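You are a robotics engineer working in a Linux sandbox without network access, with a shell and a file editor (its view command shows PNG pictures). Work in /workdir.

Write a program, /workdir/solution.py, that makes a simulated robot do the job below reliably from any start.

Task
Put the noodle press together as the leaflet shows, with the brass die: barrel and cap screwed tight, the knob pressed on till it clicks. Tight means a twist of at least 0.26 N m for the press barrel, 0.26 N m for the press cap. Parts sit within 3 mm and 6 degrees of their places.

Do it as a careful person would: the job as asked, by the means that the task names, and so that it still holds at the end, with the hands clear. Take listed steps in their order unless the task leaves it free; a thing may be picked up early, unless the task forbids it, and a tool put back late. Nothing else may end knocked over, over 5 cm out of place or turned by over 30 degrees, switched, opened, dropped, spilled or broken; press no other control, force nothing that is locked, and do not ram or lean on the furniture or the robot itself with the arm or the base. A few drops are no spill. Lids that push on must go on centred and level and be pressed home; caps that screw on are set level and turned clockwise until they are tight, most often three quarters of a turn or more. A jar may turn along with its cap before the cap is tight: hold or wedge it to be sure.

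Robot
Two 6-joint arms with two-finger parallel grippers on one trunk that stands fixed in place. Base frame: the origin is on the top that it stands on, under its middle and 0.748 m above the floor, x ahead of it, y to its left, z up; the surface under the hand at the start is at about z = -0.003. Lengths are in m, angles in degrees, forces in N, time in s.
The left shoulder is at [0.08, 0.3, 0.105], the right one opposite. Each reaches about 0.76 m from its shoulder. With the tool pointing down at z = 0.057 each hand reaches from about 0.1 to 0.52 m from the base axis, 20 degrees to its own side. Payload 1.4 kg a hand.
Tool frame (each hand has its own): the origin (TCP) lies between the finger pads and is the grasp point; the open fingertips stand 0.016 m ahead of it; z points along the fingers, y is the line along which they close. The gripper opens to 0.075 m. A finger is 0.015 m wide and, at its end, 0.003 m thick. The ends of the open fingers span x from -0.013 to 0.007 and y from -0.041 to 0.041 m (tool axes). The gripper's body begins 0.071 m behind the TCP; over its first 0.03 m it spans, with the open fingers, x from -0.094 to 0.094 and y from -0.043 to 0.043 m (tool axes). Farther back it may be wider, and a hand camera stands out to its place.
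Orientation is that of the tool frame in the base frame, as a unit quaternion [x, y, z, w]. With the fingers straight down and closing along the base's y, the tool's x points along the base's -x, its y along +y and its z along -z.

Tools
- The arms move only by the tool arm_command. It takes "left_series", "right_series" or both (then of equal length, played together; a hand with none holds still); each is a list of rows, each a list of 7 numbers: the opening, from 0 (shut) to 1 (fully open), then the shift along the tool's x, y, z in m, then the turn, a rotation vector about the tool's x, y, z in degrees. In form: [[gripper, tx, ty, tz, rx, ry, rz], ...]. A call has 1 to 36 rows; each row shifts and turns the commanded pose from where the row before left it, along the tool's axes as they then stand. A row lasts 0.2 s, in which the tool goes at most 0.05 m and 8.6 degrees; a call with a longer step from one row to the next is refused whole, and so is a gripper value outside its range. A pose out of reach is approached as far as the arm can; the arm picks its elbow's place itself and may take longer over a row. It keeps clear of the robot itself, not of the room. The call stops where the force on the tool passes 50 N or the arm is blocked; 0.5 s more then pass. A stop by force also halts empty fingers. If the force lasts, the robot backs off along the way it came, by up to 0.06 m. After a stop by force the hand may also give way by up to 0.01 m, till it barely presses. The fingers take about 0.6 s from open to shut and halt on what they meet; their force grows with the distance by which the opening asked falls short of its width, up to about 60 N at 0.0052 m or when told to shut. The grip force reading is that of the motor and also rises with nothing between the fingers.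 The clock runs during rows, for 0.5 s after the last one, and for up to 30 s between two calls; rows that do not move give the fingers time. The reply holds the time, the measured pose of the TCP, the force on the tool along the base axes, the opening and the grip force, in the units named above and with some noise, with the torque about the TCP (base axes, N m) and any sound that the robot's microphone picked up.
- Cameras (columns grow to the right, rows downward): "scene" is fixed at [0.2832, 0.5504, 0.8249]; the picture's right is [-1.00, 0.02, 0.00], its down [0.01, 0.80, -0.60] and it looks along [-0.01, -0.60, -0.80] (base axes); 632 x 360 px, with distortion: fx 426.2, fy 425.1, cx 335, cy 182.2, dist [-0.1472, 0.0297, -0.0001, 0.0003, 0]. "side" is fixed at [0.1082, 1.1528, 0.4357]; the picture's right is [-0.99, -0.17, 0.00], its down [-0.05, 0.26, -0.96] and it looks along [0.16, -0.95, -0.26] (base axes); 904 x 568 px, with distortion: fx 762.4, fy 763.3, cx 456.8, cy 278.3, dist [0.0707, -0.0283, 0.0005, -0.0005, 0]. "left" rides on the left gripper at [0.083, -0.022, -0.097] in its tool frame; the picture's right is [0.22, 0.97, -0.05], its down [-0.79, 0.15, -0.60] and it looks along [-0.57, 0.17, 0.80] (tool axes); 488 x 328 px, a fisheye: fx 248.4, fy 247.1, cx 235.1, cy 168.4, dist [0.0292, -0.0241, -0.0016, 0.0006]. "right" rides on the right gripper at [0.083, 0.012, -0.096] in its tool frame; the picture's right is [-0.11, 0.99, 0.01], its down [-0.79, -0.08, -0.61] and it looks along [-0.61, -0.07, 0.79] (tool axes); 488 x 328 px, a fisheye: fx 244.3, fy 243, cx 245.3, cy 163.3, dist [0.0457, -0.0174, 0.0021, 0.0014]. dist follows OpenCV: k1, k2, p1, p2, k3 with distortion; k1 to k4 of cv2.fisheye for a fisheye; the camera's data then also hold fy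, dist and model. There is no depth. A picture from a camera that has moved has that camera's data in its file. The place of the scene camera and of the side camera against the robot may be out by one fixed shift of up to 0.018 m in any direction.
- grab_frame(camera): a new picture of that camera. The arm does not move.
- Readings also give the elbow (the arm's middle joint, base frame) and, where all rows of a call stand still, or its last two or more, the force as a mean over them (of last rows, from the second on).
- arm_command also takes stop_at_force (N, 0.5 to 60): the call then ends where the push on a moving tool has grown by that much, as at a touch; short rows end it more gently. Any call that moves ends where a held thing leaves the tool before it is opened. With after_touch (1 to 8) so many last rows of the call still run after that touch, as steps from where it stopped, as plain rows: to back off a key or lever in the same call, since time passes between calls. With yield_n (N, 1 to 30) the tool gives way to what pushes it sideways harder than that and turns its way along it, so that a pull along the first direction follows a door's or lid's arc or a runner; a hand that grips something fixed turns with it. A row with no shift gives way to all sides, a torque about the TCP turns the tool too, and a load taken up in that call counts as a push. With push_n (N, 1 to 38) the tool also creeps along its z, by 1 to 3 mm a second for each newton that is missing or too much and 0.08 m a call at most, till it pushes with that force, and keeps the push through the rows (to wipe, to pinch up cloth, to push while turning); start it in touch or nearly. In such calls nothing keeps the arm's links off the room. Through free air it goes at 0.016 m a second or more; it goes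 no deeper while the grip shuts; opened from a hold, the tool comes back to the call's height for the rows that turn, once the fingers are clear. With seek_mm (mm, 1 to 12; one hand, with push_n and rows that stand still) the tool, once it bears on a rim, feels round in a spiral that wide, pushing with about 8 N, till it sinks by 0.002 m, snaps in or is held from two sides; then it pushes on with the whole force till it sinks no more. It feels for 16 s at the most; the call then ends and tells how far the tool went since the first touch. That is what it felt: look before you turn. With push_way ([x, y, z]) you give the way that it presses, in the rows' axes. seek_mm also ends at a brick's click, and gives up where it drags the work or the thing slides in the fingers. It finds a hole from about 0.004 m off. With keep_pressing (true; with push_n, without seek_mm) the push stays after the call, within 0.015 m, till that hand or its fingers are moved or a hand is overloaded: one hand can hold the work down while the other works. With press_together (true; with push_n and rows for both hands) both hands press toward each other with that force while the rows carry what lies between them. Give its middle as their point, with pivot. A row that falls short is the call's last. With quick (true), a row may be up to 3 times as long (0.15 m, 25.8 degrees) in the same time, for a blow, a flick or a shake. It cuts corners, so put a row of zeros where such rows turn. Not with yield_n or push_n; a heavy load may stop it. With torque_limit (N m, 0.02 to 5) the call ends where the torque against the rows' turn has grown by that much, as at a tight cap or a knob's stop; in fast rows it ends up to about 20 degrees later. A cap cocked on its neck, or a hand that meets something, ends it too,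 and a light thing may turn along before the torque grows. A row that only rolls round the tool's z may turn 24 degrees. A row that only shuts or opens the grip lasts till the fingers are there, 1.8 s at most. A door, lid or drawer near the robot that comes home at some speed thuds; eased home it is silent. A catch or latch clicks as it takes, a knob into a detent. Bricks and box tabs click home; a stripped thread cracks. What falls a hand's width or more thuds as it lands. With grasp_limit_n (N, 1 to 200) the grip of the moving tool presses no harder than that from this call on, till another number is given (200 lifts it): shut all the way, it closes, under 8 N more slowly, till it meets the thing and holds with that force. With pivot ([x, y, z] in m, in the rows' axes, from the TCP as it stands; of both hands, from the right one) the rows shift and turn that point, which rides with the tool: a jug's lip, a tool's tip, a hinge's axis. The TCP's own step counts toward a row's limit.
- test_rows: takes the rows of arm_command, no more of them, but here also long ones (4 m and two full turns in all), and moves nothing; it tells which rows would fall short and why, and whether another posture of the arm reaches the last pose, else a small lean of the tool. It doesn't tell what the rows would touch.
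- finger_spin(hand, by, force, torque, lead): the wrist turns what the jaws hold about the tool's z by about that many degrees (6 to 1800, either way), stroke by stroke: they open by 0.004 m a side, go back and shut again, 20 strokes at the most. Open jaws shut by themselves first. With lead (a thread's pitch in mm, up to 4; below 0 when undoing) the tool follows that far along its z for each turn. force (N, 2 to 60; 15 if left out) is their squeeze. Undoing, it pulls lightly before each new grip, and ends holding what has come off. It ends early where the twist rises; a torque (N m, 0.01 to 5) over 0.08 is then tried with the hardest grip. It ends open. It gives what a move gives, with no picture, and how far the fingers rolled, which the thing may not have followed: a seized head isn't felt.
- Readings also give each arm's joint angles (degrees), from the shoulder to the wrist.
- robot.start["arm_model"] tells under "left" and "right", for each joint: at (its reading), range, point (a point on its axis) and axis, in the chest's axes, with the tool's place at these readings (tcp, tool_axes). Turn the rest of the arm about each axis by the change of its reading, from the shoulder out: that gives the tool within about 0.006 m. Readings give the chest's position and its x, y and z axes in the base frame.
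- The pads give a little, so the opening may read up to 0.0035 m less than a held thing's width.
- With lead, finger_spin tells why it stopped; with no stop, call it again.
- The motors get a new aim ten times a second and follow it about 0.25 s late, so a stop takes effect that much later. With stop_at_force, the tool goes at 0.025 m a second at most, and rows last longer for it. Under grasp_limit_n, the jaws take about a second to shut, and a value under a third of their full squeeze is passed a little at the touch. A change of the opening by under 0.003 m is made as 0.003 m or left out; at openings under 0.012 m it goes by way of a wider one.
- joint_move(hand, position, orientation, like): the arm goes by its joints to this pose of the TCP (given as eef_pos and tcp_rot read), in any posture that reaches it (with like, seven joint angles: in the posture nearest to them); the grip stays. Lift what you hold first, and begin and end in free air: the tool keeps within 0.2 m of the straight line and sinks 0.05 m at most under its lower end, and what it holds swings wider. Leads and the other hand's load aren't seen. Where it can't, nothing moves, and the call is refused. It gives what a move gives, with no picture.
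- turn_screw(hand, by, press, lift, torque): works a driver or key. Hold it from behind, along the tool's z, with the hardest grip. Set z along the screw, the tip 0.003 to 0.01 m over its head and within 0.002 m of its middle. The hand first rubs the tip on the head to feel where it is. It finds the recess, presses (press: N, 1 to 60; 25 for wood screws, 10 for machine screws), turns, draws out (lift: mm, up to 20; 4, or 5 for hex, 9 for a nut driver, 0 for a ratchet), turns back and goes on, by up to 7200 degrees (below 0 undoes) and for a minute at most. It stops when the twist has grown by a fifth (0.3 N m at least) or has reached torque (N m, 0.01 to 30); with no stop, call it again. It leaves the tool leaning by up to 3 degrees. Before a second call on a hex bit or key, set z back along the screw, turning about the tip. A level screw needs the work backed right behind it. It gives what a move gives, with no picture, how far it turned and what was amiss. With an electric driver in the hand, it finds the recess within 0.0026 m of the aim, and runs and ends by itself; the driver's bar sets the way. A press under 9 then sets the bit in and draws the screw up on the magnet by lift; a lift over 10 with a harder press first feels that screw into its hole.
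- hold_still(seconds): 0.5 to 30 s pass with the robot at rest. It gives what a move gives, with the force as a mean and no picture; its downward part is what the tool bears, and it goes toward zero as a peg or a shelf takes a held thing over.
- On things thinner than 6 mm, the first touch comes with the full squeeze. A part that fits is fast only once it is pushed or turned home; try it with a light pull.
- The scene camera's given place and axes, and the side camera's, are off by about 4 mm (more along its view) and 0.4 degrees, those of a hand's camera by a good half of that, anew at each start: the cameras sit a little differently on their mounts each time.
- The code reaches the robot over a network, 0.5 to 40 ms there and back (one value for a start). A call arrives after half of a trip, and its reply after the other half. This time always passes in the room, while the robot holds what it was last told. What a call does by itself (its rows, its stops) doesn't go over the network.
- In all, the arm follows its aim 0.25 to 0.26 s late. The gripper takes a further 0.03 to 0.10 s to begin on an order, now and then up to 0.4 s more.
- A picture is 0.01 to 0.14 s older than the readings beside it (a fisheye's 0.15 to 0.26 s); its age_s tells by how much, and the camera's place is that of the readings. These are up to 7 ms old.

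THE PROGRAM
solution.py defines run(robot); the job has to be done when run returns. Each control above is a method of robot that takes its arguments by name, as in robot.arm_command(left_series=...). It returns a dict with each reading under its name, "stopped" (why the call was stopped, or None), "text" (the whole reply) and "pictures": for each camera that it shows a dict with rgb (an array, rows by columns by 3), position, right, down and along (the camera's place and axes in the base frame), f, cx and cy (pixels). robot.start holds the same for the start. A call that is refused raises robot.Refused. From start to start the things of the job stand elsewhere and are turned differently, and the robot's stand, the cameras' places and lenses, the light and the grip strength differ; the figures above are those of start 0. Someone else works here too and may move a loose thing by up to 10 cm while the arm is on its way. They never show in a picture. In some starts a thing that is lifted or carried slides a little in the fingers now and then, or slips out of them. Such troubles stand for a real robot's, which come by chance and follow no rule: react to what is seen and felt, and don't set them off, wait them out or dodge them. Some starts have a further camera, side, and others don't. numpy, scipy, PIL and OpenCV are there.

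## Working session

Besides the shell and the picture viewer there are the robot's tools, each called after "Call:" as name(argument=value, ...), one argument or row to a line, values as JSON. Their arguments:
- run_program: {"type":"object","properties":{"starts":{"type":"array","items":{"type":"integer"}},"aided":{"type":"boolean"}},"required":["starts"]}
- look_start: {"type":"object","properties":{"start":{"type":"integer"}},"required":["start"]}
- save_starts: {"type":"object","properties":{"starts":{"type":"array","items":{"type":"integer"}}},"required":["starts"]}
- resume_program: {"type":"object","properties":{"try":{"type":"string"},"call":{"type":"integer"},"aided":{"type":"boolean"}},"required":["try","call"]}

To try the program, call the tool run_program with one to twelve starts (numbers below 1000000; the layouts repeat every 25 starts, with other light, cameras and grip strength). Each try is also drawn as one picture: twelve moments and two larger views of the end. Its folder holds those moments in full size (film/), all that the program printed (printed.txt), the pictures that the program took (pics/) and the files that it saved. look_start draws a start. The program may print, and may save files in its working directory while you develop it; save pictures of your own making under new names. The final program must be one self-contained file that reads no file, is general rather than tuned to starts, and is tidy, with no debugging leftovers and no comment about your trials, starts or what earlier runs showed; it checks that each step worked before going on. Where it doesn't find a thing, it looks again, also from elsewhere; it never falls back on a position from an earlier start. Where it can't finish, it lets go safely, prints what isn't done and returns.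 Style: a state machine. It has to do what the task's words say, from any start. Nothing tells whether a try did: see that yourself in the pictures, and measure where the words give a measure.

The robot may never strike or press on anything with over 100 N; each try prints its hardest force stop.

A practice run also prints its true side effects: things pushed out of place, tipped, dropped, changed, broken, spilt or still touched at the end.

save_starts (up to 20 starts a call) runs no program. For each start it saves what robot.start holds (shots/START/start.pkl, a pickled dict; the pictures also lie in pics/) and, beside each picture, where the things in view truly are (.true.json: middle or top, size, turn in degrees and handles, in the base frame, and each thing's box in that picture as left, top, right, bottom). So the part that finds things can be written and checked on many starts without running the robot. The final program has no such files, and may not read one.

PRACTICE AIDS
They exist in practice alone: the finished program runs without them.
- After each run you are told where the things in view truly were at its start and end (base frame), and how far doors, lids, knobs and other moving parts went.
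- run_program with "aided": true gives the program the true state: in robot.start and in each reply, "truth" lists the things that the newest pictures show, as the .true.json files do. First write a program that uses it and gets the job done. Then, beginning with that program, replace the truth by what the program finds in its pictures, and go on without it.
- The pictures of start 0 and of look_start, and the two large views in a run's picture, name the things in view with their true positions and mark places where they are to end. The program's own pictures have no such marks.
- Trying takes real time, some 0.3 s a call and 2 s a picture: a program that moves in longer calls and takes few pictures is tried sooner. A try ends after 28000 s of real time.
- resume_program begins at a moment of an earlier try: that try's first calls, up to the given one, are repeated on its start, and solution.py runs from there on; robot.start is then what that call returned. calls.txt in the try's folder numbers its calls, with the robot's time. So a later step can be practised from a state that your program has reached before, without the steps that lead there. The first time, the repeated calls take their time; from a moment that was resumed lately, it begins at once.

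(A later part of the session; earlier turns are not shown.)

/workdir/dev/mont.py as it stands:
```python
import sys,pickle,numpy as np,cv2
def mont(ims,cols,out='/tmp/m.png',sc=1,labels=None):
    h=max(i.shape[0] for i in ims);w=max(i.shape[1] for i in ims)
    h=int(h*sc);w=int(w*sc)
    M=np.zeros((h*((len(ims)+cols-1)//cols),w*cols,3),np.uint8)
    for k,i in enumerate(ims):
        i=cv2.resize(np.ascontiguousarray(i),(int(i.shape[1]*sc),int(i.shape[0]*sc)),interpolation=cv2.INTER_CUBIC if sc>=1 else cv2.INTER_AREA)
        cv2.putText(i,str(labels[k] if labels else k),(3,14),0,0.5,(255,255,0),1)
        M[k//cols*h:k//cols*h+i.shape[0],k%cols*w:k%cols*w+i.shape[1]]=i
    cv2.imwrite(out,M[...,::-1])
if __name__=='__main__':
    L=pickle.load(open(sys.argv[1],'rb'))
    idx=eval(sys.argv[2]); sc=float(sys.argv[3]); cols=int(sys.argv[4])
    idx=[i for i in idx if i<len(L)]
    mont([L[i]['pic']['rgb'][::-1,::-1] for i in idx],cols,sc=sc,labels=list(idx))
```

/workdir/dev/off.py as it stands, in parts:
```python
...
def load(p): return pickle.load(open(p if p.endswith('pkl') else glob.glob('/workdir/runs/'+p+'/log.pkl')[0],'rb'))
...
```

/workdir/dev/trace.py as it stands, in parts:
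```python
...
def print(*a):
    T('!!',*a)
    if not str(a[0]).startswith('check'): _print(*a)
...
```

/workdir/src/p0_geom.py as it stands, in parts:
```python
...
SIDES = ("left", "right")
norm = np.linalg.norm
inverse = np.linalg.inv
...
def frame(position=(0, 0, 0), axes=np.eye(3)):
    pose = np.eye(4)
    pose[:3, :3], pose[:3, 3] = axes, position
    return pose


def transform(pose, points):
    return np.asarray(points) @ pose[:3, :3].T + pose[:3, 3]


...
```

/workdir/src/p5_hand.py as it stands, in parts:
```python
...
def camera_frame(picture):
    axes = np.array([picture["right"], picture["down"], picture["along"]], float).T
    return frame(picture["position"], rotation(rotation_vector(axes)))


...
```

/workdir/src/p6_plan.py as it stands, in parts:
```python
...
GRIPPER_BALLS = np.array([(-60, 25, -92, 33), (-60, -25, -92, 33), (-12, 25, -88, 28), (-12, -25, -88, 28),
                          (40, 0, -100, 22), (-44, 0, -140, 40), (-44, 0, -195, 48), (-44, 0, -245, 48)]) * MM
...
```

```bash
cd /workdir && G='^==|^!!|STOP|HEARD|find|lower|gap|leave'; awk '/DROP piston/,/RECOVERED piston/' runs/030_start3/trace.txt | grep -E "$G" | cut -c1-170; echo; awk '/DROP piston/,/RECOVERED cap/' runs/030_start6/trace.txt | grep -E "$G" | grep -v "== PLAN\|== SEARCH"| cut -c1-170; grep -B4 "has slid" runs/030_start[69]/trace.txt | cut -c1-220 | grep pic
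```

```text
!! DROP piston False
== SEARCH ['piston'] right call 306 t 436.4 
   find piston True 3 last pic 56 (array([ 380. , -266.7,    4.9]), 98) ([0.381, -0.266, 0.015], 98)
== PLAN ['piston'] right call 313 t 447.5 
== TAKE ['piston'] right call 315 t 460.0 right hold 2 swing 134 lean -30 cost 4.7 r 0.38
   lower True [  76.9 -325.5   24.4  -55.4   12.8] miss [-0.6 -0.1 -7.9  0.6  0.6 -0.2] [-1.9 -0.5  5.9]
!! TAKE: the fingers meet something beside the piston
== PLAN ['piston'] right call 336 t 514.3 
== TAKE ['piston'] right call 338 t 519.3 right hold 3 swing 133 lean -30 cost 9.7 r 0.38
   lower True [  78.7 -325.6   23.9  -55.4   12.7] miss [-2.   0.5 -6.   0.5  1.3  0. ] [-1.4  0.7  6.8]
!! TAKE: the fingers meet something beside the piston
== PLAN ['piston'] right call 360 t 573.6 
== TAKE ['piston'] right call 362 t 580.5 right hold 3 swing 135 lean -38 cost 14.9 r 0.39
   lower True [  79.9 -326.    23.9  -55.5   12.2] miss [-1.6  1.1 -3.8  0.7  1.1 -0.2] [-3.3 -1.6  5.9]
   gap 9.7 size 1.026
== SET_DOWN ['piston'] right call 385 t 635.8 
   leave [ 0.32 -0.14  0.01] swing 0 lean 59 cost 0.0
   STOP stopped in row 4 (right hand): the held thing left the tool; the commanded pose is now the measured one at [ 0.36 -0.26  0.12]
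!! SET_DOWN: the piston has slipped out of the fingers
== SEARCH ['piston'] right call 391 t 645.1 
   find piston True 3 last pic 72 (array([ 384.1, -258.5,    4.1]), 99) ([0.385, -0.259, 0.015], 98)
== PLAN ['piston'] right call 397 t 656.7 
== TAKE ['piston'] right call 399 t 669.0 right hold 3 swing 128 lean -30 cost 3.2 r 0.38
   lower False [  71.5 -340.4   23.5  -45.9   33.3] miss [-0.3  0.9 -1.2  0.3 -0.5 -0. ] [-3.1 -0.6  4.3]
   gap 9.4 size 1.026
== SET_DOWN ['piston'] right call 421 t 721.7 
   leave [ 0.32 -0.14  0.01] swing 0 lean 69 cost 0.0
   lower True [ -44.2 -191.8    4.8   -0.8   -0.6] miss [ -2.7  -1.1 -10.6  -0.6   0.8   0.1] [ 0.9 -0.3  1.9]
== PLAN ['piston'] right call 449 t 757.1 
== TAKE ['piston'] right call 452 t 761.6 right hold 84 swing 0 lean 48 cost 2.0 r 0.30
   lower False [ -43.3 -190.5    4.1   -0.    -0. ] miss [-0.5  0.1 -0.   0.3  0.5 -0.5] [ 0.2 -0.3  2.4]
   gap 9.4 size 1.029
!! RECOVERED piston ([0.32, -0.142], [0.022, 0.155], 0.0, 1) troubles 3.5

!! DROP piston False
   find piston True 3 last pic 66 (array([334.8,  53. ,   2.3]), 98) ([0.337, 0.061, 0.013], 98)
== TAKE ['piston'] left call 347 t 529.3 left hold 2 swing 131 lean -30 cost 7.4 r 0.43
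   lower True [  61.8 -296.9   25.2  -24.7   51.2] miss [-1.3  1.6 -5.2  1.2  0.7 -0.2] [1.1 0.8 5.2]
!! TAKE: the fingers meet something beside the piston
== TAKE ['piston'] left call 371 t 589.6 right hold 2 swing 88 lean -8 cost 6.7 r 0.42
   lower False [  62.8 -296.8   25.8  -26.3   50.3] miss [ 0.  -0.4 -0.8 -0.3  0.2 -0.1] [-1.4 -3.1 -1. ]
   gap 8.5 size 0.952
== SET_DOWN ['piston'] right call 395 t 651.1 
   leave [0.3  0.11 0.01] swing -15 lean 76 cost 2.9
   lower True [  -9.5 -185.6    6.     9.4    8.5] miss [ 0.8 -0.2 -5.7 -0.9  0.9  0.2] [ 1.3 -0.9  2.7]
   find piston True 3 last pic 80 (array([297.3, 110.4,   4.5]), 0) ([0.302, 0.111, 0.063], 0)
== TAKE ['piston'] left call 436 t 718.1 left hold 84 swing -0 lean 36 cost 0.0 r 0.31
   lower False [  -1.  -185.8    4.3   -0.    -0. ] miss [-0.4 -0.2 -0.7 -0.1  0.1 -0.2] [ 0.6 -0.7  2.5]
   gap 8.4 size 0.952
!! TAKE: the piston has slid in the fingers
== SET_DOWN ['piston'] left call 458 t 740.9 
   leave [0.3  0.11 0.  ] swing 0 lean 36 cost 0.0
   lower True [   7.1 -192.3    5.1   -1.5    1.2] miss [ -5.9   5.4 -11.1   1.2   1.5   0.2] [ 0.5 -1.8  6.9]
== TAKE ['piston'] left call 470 t 754.5 left hold 84 swing -0 lean 36 cost 0.0 r 0.31
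   lower False [  -3.9 -184.8    4.    -0.    -0. ] miss [-0.4 -0.8 -0.5  0.1  0.1  0.1] [ 2.  -1.6  1.3]
   gap 8.7 size 0.952
!! TAKE: the piston has slid in the fingers
== SET_DOWN ['piston'] left call 492 t 776.8 
   leave [0.3  0.11 0.  ] swing 0 lean 36 cost 0.0
   lower True [   3.7 -192.     4.6   -1.5    0.9] miss [ -5.3   5.2 -11.    0.9   1.5   0.4] [ 2.3 -1.6  6.2]
== TAKE ['piston'] left call 504 t 791.0 left hold 84 swing 0 lean 36 cost 0.0 r 0.31
   lower False [  -6.7 -182.6    3.8    0.     0. ] miss [-0.8 -0.5  0.1 -0.3  0.1 -0.2] [-0.9 -0.9  2.1]
   gap 8.9 size 0.952
!! RECOVERED piston ([0.296, 0.117], [0.022, 0.146], -155.0, 0) troubles 4.5
== SET_DOWN ['piston'] left call 526 t 813.6 
   leave [0.3  0.11 0.  ] swing 0 lean 36 cost 0.0
   lower True [  -1.2 -184.8    2.7   -0.5    0.6] miss [-4.2  1.9 -9.3  0.6  0.5  0.1] [ 0.  -0.8  8.5]
== TAKE ['cap'] left call 548 t 834.8 left hold 2 swing 15 lean 26 cost 3.7 r 0.23
   lower False [-126.2 -189.7    3.8   -0.     0. ] miss [-0.2 -0.3 -0.3 -0.5  0.1  0.6] [ 0.5 -0.9  0.8]
   gap 52.9 size 0.953
!! DROP cap False
   find cap True 3 last pic 103 (array([365.9,  57.8,   4.9]), 180) ([0.367, 0.068, 0.011], 180)
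!! SEARCH: the cap has strayed far and needs a closer look
   find cap True 3 last pic 106 (array([367.8,  58.4,   3.4]), 177) ([0.367, 0.068, 0.011], 180)
== TAKE ['cap'] left call 591 t 906.2 right hold 7 swing 15 lean 43 cost 3.6 r 0.47
   lower False [  65.5 -234.1   23.5    0.8   -0.1] miss [-0.6  0.5 -0.2  0.3 -0.1  0.4] [ 0.4 -0.2  2. ]
   gap 53.1 size 0.953
== SET_DOWN ['cap'] right call 615 t 940.6 
   leave [ 0.3  -0.03  0.  ] swing -105 lean -53 cost 3.0
   lower True [  -0.5 -329.3   40.6  -31.3   47.6] miss [  0.7  -0.  -18.8   0.1  -1.    0.5] [2.2 1.6 6.4]
   find cap True 3 last pic 116 (array([260.9,  18.1,   5.1]), 180) ([0.263, 0.025, 0.011], 180)
== TAKE ['cap'] left call 647 t 1004.9 right hold 7 swing 15 lean 43 cost 1.3 r 0.38
   lower False [ -44.4 -274.1   23.4    0.    -0. ] miss [-0.6 -0.1 -0.3 -0.4 -0.2  0.1] [-0.5 -0.6  2.8]
   gap 52.9 size 0.954
== SET_DOWN ['cap'] right call 670 t 1036.2 
   leave [ 0.22 -0.05  0.01] swing -105 lean -53 cost 3.0
   lower True [ -83.5 -348.    45.   -38.6   41.8] miss [  0.1  -0.5 -22.9   0.5  -0.9   0.6] [0.9 1.2 6.9]
   find cap True 3 last pic 126 (array([181.2,  -5. ,   5.2]), 180) ([0.183, 0.0, 0.011], 180)
== TAKE ['cap'] right call 699 t 1091.1 right hold 7 swing 0 lean 43 cost 0.8 r 0.32
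   lower False [-128.8 -298.7   24.3    0.     0. ] miss [ 0.2  0.5  0.2 -0.2 -0.1  0.4] [-0.9 -0.1  2.4]
   gap 52.6 size 0.955
== SET_DOWN ['cap'] right call 721 t 1115.4 
   leave [ 0.27 -0.09  0.01] swing -105 lean -53 cost 3.0
   lower True [ -30.8 -391.5   42.5  -29.    48.9] miss [ -0.    0.1 -20.6  -0.3  -0.3  -0. ] [ 1.4 -0.5  6. ]
   find cap True 3 last pic 136 (array([251.9, -37.1,   5.4]), 180) ([0.255, -0.032, 0.011], 180)
== TAKE ['cap'] right call 751 t 1169.9 right hold 7 swing 45 lean 43 cost 4.8 r 0.32
   lower False [ -54.7 -334.6   24.1    0.     0. ] miss [-0.4  0.   1.4  0.1 -0.   0.2] [-1.  -0.5  2.7]
   gap 52.6 size 0.955
== SET_DOWN ['cap'] right call 773 t 1200.1 
   leave [ 0.29 -0.11  0.01] swing -105 lean -53 cost 5.5
   STOP stopped in row 6 (right hand): the held thing left the tool; the commanded pose is now the measured one at [ 0.25 -0.05  0.15]
!! SET_DOWN: the cap has slipped out of the fingers
   find cap True 3 last pic 144 (array([257.9, -34.5,   5.5]), 180) ([0.26, -0.028, 0.011], 180)
== TAKE ['cap'] right call 787 t 1229.3 right hold 7 swing 0 lean 43 cost 0.8 r 0.33
   lower False [ -48.5 -329.6   24.1   -0.    -0. ] miss [-0.4 -0.1 -0.3  0.1  0.3  0.2] [-0.7  0.   2. ]
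   gap 52.9 size 0.955
== SET_DOWN ['cap'] right call 810 t 1254.3 
   leave [ 0.16 -0.02  0.01] swing -105 lean -53 cost 3.0
   lower True [-144.3 -316.7   33.2  -46.4   33.2] miss [  0.8  -0.4 -11.1  -0.4  -0.6   0.2] [ 2.3 -0.3 10.1]
   find cap True 2 last pic 153 (array([129.3,  13.6,   2. ]), 173) ([0.13, 0.014, 0.011], 180)
== TAKE ['cap'] left call 844 t 1316.1 right hold 8 swing 0 lean 43 cost 5.7 r 0.32
   lower False [-183.3 -283.9   24.4    0.1    0.9] miss [ 0.5 -0.4  1.1  0.  -0.3  0.2] [ 0.7 -0.8  2.4]
   gap 53.7 size 0.955
== SET_DOWN ['cap'] right call 867 t 1351.7 
   leave [ 0.21 -0.06  0.01] swing -105 lean -53 cost 3.1
   lower True [ -99.9 -360.4   36.8  -40.3   40.1] miss [  0.   -0.2 -14.8   0.4  -0.6  -0. ] [-1.3 -0.9  9.2]
   find cap True 3 last pic 163 (array([155.7, -13.5,   5.4]), 180) ([0.157, -0.009, 0.011], 180)
== TAKE ['cap'] right call 901 t 1413.7 right hold 7 swing -15 lean 38 cost 2.5 r 0.30
   lower False [-154.8 -308.6   23.9   -0.    -0. ] miss [ 0.7  0.4 -0.1  0.4  0.1 -0.5] [-0.5 -0.7  1.3]
   gap 52.8 size 0.954
== SET_DOWN ['cap'] right call 924 t 1444.0 
   leave [ 0.25 -0.07  0.01] swing -105 lean -54 cost 5.0
   lower True [ -53.  -370.6   36.3  -33.3   46.6] miss [  0.7  -0.7 -13.7  -0.3  -0.2  -0.1] [-0.6 -1.1  9.3]
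   find cap True 3 last pic 173 (array([250.2, -58.8,   4.9]), 90) ([0.252, -0.055, 0.028], 90)
== TAKE ['cap'] right call 958 t 1499.5 right hold 20 swing 75 lean -30 cost 1.7 r 0.30
   lower False [ -51.8 -367.3   31.6  -33.    46.9] miss [-0.7 -0.5  0.3  0.2  0.2  0.3] [-1.1 -1.4  1.4]
   gap 53.4 size 0.954
== SET_DOWN ['cap'] right call 981 t 1526.0 
   leave [ 0.18 -0.02  0.  ] swing 0 lean 46 cost 1.7
   lower True [-133.3 -319.8   10.7    3.8   11.2] miss [-1.9 -3.2 -9.9 -1.1  0.8 -0.2] [-1.  -1.   3.8]
!! SET_DOWN: right hand out of reach, approached as far as the arm can: row 6 (row 6: the arm would meet the robot's body; short by 0.012 m and 0.0 degrees)
!! CHOOSE: right hand out of reach, approached as far as the arm can: row 5 (row 5: the arm would meet the robot's body; short by 0.013 m and 0.0 degrees)
   find cap True 2 last pic 182 (array([177.5, -14.8,   4.8]), 0) ([0.18, -0.012, 0.011], 0)
== TAKE ['cap'] left call 1018 t 1584.0 left hold 2 swing 0 lean 26 cost 0.0 r 0.34
   lower False [-132.2 -312.     4.3    0.     0. ] miss [ 0.3  0.5 -1.9  0.1  0.1  0.3] [-0.4  0.4  2.6]
   gap 52.6 size 0.954
!! RECOVERED cap ([0.18, -0.013], [0.022, 0.042], -15.0, 0) troubles 7.0
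runs/030_start6/trace.txt-   pic84 piston 0.90/1.0/120 0.90/1.0/121 [-0.4  0.1  0.1 -0.  -0.   0. ] at [298.  107.6   5.2] ([0.302, 0.111], [0.001, 0.125], -161.0, 0) 
runs/030_start6/trace.txt-   pic85 piston 0.69/0.7/82 0.94/0.7/122 [ -4.3   3.3 -19.5   1.1   1.4  -0.1] at [293.3 110.2   9. ] ([0.298, 0.113], [0.003, 0.128], -157.0, 1) 
runs/030_start6/trace.txt-   pic89 piston 0.88/1.0/119 0.89/1.0/119 [-0.5  0.2  0.2 -0.  -0.   0. ] at [297.6 107.2   5. ] ([0.299, 0.113], [0.001, 0.125], -156.0, 0) 
runs/030_start6/trace.txt-   pic90 piston 0.57/0.8/74 0.94/0.8/124 [ -4.6   3.6 -20.2   1.1   1.3  -0. ] at [292.3 110.6   7.4] ([0.295, 0.115], [0.002, 0.127], -155.0, 1) 
runs/030_start9/trace.txt-   pic62 knob 0.88/1.0/70 0.88/1.0/72 [ 0.1  0.  -0.1 -0.  -0.  -0. ] at [333.8 -51.2   5. ] ([0.337, -0.056], [0.001, 0.04], -137.0, 0) 
runs/030_start9/trace.txt-   pic63 piston 0.56/0.7/69 0.92/0.7/122 [ -2.6   1.9 -21.2   0.4   0.1  -0. ] at [398.8  64.6   7.2] ([0.403, 0.059], [0.001, 0.133], 100.0, 0) 
```

```bash
cd /workdir/dev && cat > t24.py <<'E'
from off import *
ims=[]
for k in range(25):
    st=pickle.load(open(f'/workdir/shots/{k}/start.pkl','rb'))
    if 'side' not in st['pictures']: continue
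    p=st['pictures']['side']; C=camera_frame(p)
    side=min(SIDES,key=lambda s:norm(np.array(st[s+'_eef_pos'])-C[:3,3]))
    T=frame(st[side+'_eef_pos'],Rotation.from_quat(st[side+'_tcp_rot']).as_matrix())
    K=np.array([[p['f'],0,p['cx']],[0,p['fy'],p['cy']],[0,0,1]])
    pr=lambda X: cv2.projectPoints(transform(inverse(C)@T,np.array(X,float).reshape(-1,3)),np.zeros(3),np.zeros(3),K,np.array(p['dist']))[0][:,0]
    c=pr([0,0,-.11])[0]; d=norm(T[:3,3]-C[:3,3]); s=p['f']/d; n=int(.17*s); sc=720/(2*n)
    im=cv2.resize(cv2.getRectSubPix(np.asarray(p['rgb'],np.uint8),(2*n,2*n),tuple(c)),(720,720),interpolation=cv2.INTER_CUBIC)
    im=np.uint8(255*(im/255.)**.6)
    for b in GRIPPER_BALLS:
        q=(pr(b[:3])[0]-c)*sc+360; cv2.circle(im,(int(q[0]),int(q[1])),int(b[3]*s*sc),(0,255,0),1)
    for x in [(0,.04,.017),(0,-.04,.017),(.083,0,-.097)]:
        q=(pr(x)[0]-c)*sc+360; cv2.circle(im,(int(q[0]),int(q[1])),3,(255,0,0),-1)
    print(k,s,transform(inverse(T),C[:3,3])); ims.append((s,im))
ims.sort(key=lambda x:-x[0])
mont([i for s,i in ims[:4]],2)
E
python3 t24.py
```

```text
0 798.4836545159687 [ 0.28  0.86 -0.32]
1 708.5868202693545 [ 0.46  0.76 -0.29]
2 729.1985313917233 [ 0.84 -0.49 -0.35]
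3 1288.015576912814 [ 0.25 -0.45 -0.28]
4 1095.3690918376499 [ 0.41  0.52 -0.19]
5 548.5613408400699 [ 0.78 -1.09 -0.33]
6 437.44485147101227 [ 1.45  0.84 -0.6 ]
7 538.4269220132214 [ 1.04 -0.89 -0.36]
8 634.0125454498277 [ 0.97 -0.46 -0.53]
9 646.3221460838957 [ 1.14 -0.2  -0.3 ]
10 932.655367242487 [ 0.74 -0.13 -0.29]
11 381.451197331989 [ 1.44 -1.12 -0.71]
12 912.1570902321375 [ 0.76 -0.03 -0.34]
13 816.9935350787222 [ 0.32  0.29 -0.84]
14 717.7738794416769 [ 0.85 -0.51 -0.4 ]
15 552.3012714842048 [ 0.9   0.92 -0.5 ]
16 647.3095615428093 [ 0.29  0.19 -0.87]
17 1004.5465671374438 [ 0.54  0.47 -0.25]
18 567.8451054550908 [ 0.79 -1.02 -0.32]
19 1022.6976759969366 [-0.36  0.5  -0.42]
20 501.27683308729723 [ 1.37 -0.23 -0.59]
21 1016.1960993876862 [ 0.56  0.36 -0.31]
22 1017.3742581135953 [ 0.67 -0.17 -0.33]
23 1150.240835792741 [-0.22  0.46 -0.25]
24 1166.24867620013 [ 0.27  0.56 -0.24]
```

View /tmp/m.png

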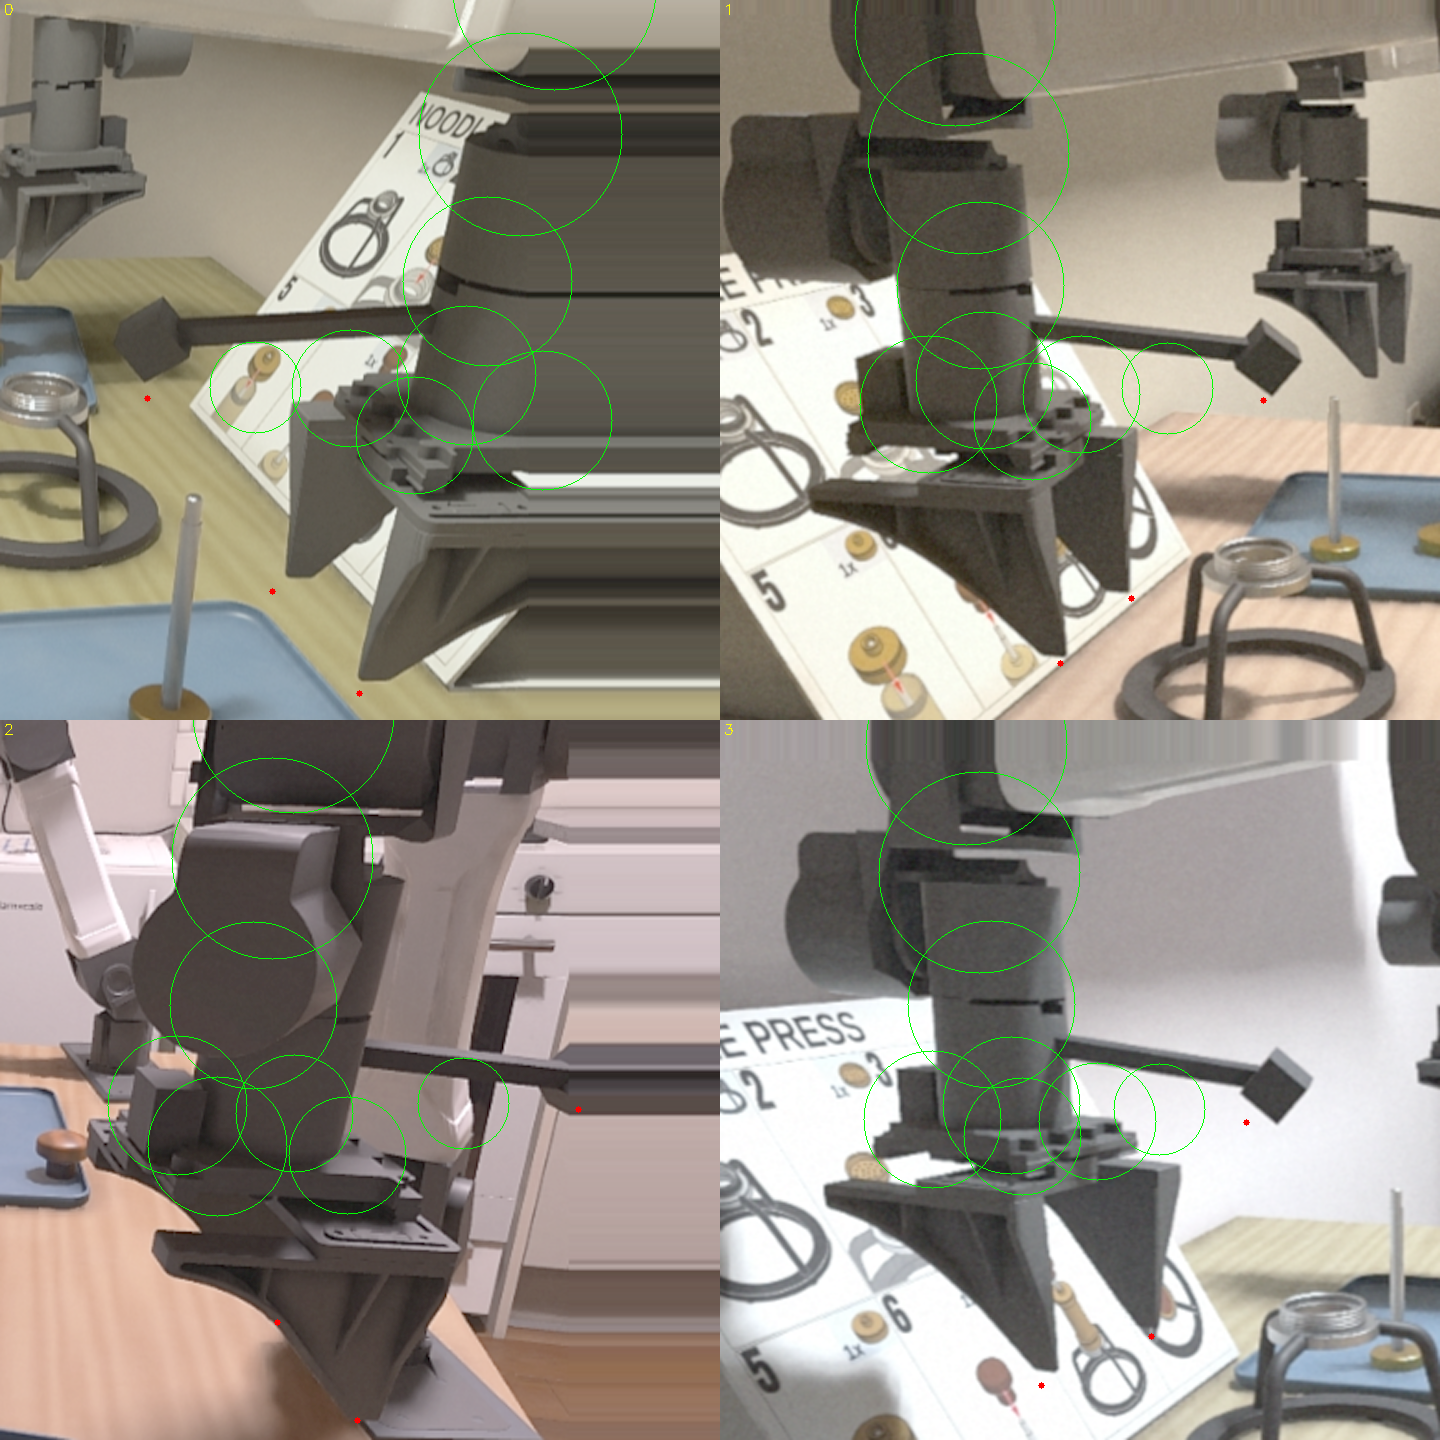

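```bash
cd /workdir && ls && wc -l src/* && cat build.sh && cat src/p0_geom.py src/p1_shapes.py
```

```text
__pycache__
build.sh
dev
pics
runs
shots
solution.py
src
src_026
src_ctx2
start0
tools_truth.py
  102 src/p0_geom.py
  125 src/p1_shapes.py
  103 src/p2_view.py
  346 src/p3_world.py
  205 src/p4_find.py
  248 src/p5_hand.py
  264 src/p6_plan.py
  502 src/p7_job.py
 1895 total
#!/bin/bash
# build.sh [dev files...]
cd /workdir; cat src/p*.py "$@" > solution.py; python3 -m py_compile solution.py
"""Puts the noodle press together: brass die, barrel, piston, cap and knob, in that order.

The hand cameras find the parts by fitting their outlines.  Every fit also refines one joint
estimate of the table's height, the parts' size and the errors of the arms' readings.  The wrists
cannot point straight down as high as the press stands, so the hands work with leaning fingers
and screw about the press's axis in strokes.  Job, at the end, is the state machine.

Lengths are in metres and angles in radians; DEG and MM mark numbers given in other units.
"""
from dataclasses import dataclass, replace
from enum import Enum, auto
from itertools import chain, product

import cv2
import numpy as np
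from scipy.spatial.transform import Rotation

DEG = np.pi / 180
MM = 0.001
UP = np.array([0.0, 0.0, 1.0])
SIDES = ("left", "right")
norm = np.linalg.norm
inverse = np.linalg.inv


# ---------------------------------------------------------------------------------- geometry

def skew(v):
    return np.array([[0, -v[2], v[1]], [v[2], 0, -v[0]], [-v[1], v[0], 0]], float)


def rotation(vector):
    """The matrix of a rotation vector."""
    return cv2.Rodrigues(np.asarray(vector, float))[0]


def rotation_vector(matrix):
    return Rotation.from_matrix(matrix).as_rotvec()


def turn_between(a, b):
    """The rotation vector that takes direction a to direction b the shortest way."""
    axis = np.cross(a, b)
    return axis / (norm(axis) + 1e-12) * np.arctan2(norm(axis), np.dot(a, b))


def frame(position=(0, 0, 0), axes=np.eye(3)):
    pose = np.eye(4)
    pose[:3, :3], pose[:3, 3] = axes, position
    return pose


def transform(pose, points):
    return np.asarray(points) @ pose[:3, :3].T + pose[:3, 3]


def moved(pose, step):
    """The pose shifted by step[:3] and turned by step[3:] about its own origin (outer axes)."""
    return frame(pose[:3, 3] + step[:3], rotation(step[3:]) @ pose[:3, :3])


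def difference(pose, start):
    """The step that moves start to pose."""
    return np.r_[pose[:3, 3] - start[:3, 3], rotation_vector(pose[:3, :3] @ start[:3, :3].T)]


def shifted(pose, shift):
    return frame(pose[:3, 3] + shift, pose[:3, :3])


def turned_about(pose, point, vector):
    turn = rotation(vector)
    return frame(point - turn @ point, turn) @ pose


def twist_map(point, axes=np.eye(3)):
    """Takes a small shift and a small turn about point, in these axes, to a twist at the origin."""
    return np.block([[axes, skew(point) @ axes], [np.zeros((3, 3)), axes]])


def heading(angle):
    return np.array([np.cos(angle), np.sin(angle), 0.0])


def bearing(vector):
    return np.arctan2(vector[1], vector[0])


def tilt_of(pose):
    """How far the z of a pose is from upright."""
    return np.arctan2(norm(pose[:2, 2]), pose[2, 2])


def wrapped(angle):
    return (angle + np.pi) % (2 * np.pi) - np.pi


def leaning(toward, lean):
    """Tool axes with a level closing line and the fingers leaning from plumb toward a heading."""
    return rotation(UP * toward) @ rotation([0, -lean, 0]) @ np.diag([-1.0, 1.0, -1.0])


# ------------------------------------------------------------------------------------ shapes

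class Solid:
    """A turned body.  Its profile lists (radius, height) in mm, counter-clockwise; a third
    number marks a rounded corner, which shows only where it forms the outline."""

    def __init__(self, profile, place=np.eye(4)):
        self.corners = np.array([corner[:2] for corner in profile]) * MM
        self.sharp = [len(corner) == 2 for corner in profile]
        self.faces = np.roll(self.corners, -1, 0) - self.corners
        self.normals = self.faces[:, ::-1] * [1, -1] / norm(self.faces, axis=1, keepdims=True)
        self.place, self.into = place, inverse(place)

    def edges(self, eye, spacing):
        """Points on the edges that face the eye, their tangents, and which lie on the outline."""
        eye = transform(self.into, eye)
        away, facing = norm(eye[:2]) + 1e-9, bearing(eye)
        found = []
        for i, (radius, height) in enumerate(self.corners):
            if radius > 0:
                count = max(6, int(2 * np.pi * radius / spacing))
                angle = (np.arange(count) + 0.5) * 2 * np.pi / count
                below, above = (n[0] * (away * np.cos(angle) - radius) + n[1] * (eye[2] - height) > 0
                                for n in self.normals[[i - 1, i]])
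                keep = (below | above) if self.sharp[i] else (below ^ above)
                c, s = np.cos(angle[keep] + facing), np.sin(angle[keep] + facing)
                found.append(np.column_stack([radius * c, radius * s, height + 0 * c,
                                              -s, c, 0 * c, (below ^ above)[keep]]))
            normal, (wider, higher) = self.normals[i], self.faces[i]
            count = round(np.hypot(wider, higher) / spacing)
            if normal[0] < 0.05 or count == 0:
                continue
            grazing = (radius - normal[1] * (eye[2] - height) / normal[0]) / away
            if abs(grazing) < 1:
                along = (np.arange(count)[:, None] + 0.5) / count
                for angle in facing + np.arccos(grazing) * np.array([1, -1]):
                    tangent = wider * heading(angle) + higher * UP
                    points = radius * heading(angle) + height * UP + along * tangent
                    found.append(np.hstack([points, np.tile([*tangent / norm(tangent), 1], (count, 1))]))
        found = np.vstack(found)
        return transform(self.place, found[:, :3]), found[:, 3:6] @ self.place[:3, :3].T, found[:, 6] > 0

    def hides(self, points, eye):
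        """Which points this body hides from the eye."""
        points = transform(self.into, points)
        ray = transform(self.into, eye) - points
        ray /= norm(ray, axis=1, keepdims=True)
        a, b, c = ((u[:, :2] * v[:, :2]).sum(1) for u, v in ((ray, ray), (ray, points), (points, points)))
        radius, height = self.corners.T[:, :, None]
        wider, higher = self.faces.T[:, :, None]
        flat = higher == 0
        slope = wider / np.where(flat, 1, higher)
        reach = (height - points[:, 2]) / (ray[:, 2] + 1e-12)
        out = np.sqrt(np.abs(a * reach ** 2 + 2 * b * reach + c)) - radius
        hit = flat & (reach > 0.6 * MM) & (out * (out - wider) < 0)
        cone, growth = radius + slope * (points[:, 2] - height), slope * ray[:, 2]
        square, linear = a - growth ** 2 + 1e-12, b - cone * growth
        root = linear ** 2 - square * (c - cone ** 2)
        for sign in (1, -1):
            reach = (sign * np.sqrt(np.abs(root)) - linear) / square
            up = points[:, 2] + reach * ray[:, 2] - height
            hit |= (root > 0) & (reach > 0.6 * MM) & (up * (up - higher) < 0)
        return hit.any(0)


def tube(start, end, radius):
    """A round bar between two points (all in mm)."""
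    length = norm(end - start)
    return Solid([(0, 0), (radius, 0, 1), (radius, length, 1), (0, length)],
                 frame(start * MM, rotation(turn_between(UP, end - start))))


class Shape:
    """A part of middling size: its origin is the middle of its foot, its z is its axis.
    Falls are the tilts from upright, in degrees, at which it can come to rest."""

    def __init__(self, *solids, falls=()):
        self.solids, self.falls = solids, np.array(falls) * DEG
        self.corners = np.vstack([solid.corners for solid in solids])
        self.radius, self.height = self.corners.max(0)

    def ground(self, axis, height):
        """From its origin to the ground under the point of its axis at that height."""
        depth = max(0, *self.corners @ [norm(axis[:2]), -axis[2]])
        return height * axis * [1, 1, 0] - depth * UP

    def edges(self, eye, spacing):
        points, tangents, outline = map(np.concatenate, zip(*(s.edges(eye, spacing) for s in self.solids)))
        seen = ~self.hides(points, eye)
        return points[seen], tangents[seen], outline[seen]

    def hides(self, points, eye):
        return np.any([solid.hides(points, eye) for solid in self.solids], axis=0)


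RING = Solid([(65.8, 1.5), (84.8, 1.5), (84.8, 9.9), (65.8, 9.9)])
NECK = Solid([(18.3, 76.8), (32.9, 76.8), (32.9, 83.5), (24.2, 83.5), (24.2, 95.4), (22.9, 95.4),
              (22.9, 90.8), (18.3, 90.8)])
LEGS = [tube(r0 * heading(angle) + z0 * UP, r1 * heading(angle) + z1 * UP, 5.1)
        for angle in (0, 120 * DEG, 240 * DEG)
        for r0, z0, r1, z1 in ((75.4, 11.2, 61.1, 68.6), (56.7, 74.1, 32, 80.3))]
SHAPES = {
    "stand": Shape(RING, NECK, *LEGS),
    "die": Shape(Solid([(0, 0.5), (21.8, 0.5), (21.8, 7), (18.3, 7), (18.3, 1.6), (0, 1.6)]), falls=[180, 90]),
    "barrel": Shape(Solid([(25.5, 0), (28.6, 0), (28.6, 16.7), (23.6, 16.7), (23.6, 92.6),
                           (20.9, 92.6), (20.9, 12), (25.5, 12)]), falls=[180, 95]),
    "piston": Shape(Solid([(0, 0.5), (20, 0.5), (20, 9.2), (4.6, 9.2), (4.6, 114.5), (3.65, 114.5),
                           (3.65, 127.7), (0, 127.7)]), falls=[98]),
    "cap": Shape(Solid([(24, 0), (27.7, 0), (27.7, 12.6), (9.4, 12.6), (9.4, 20), (5.3, 20),
                        (5.3, 10), (24, 10)]), falls=[180, 90]),
    "knob": Shape(Solid([(0, 0), (12.35, 0), (12.35, 16.9), (19.6, 18.6, 1), (22.1, 20.7, 1), (22.1, 30.7, 1),
                         (20.4, 33.4, 1), (12.3, 37.2, 1), (0, 38.1, 1)]), falls=[180, 90, 65]),
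}
ROUND_STAND = Shape(RING, NECK)
TRAY_FLOOR, TRAY_RIM = 4 * MM, 12 * MM

# One finger in the tool's axes, y counted from its pad: the edges that its camera sees, and its hull.
FINGER_EDGES = np.array([[(-41, 1.66, -23), (-6.2, 0, 16.3)], [(4, 0.66, 17.6), (5.4, 3, 16.65)],
                         [(5.4, 3, 16.65), (5.75, 7.7, -11.4)], [(5.75, 7.7, -11.4), (5.6, 20.55, -41.9)]]) * MM
FINGER_HULLS = [np.array(hull) * MM for hull in (
    [(5, 0, 17), (-7, 0, 17), (5, 3, 17), (-7, 3, 17), (6, 0, -11), (6, 8, -11), (-31, 0, -11), (-31, 8, -11)],
    [(6, 0, -11), (6, 8, -11), (-31, 0, -11), (-31, 8, -11), (6, 25, -48), (6, 28, -62), (6, 0, -62),
     (-80, 0, -62), (-60, 38, -62)])]
```

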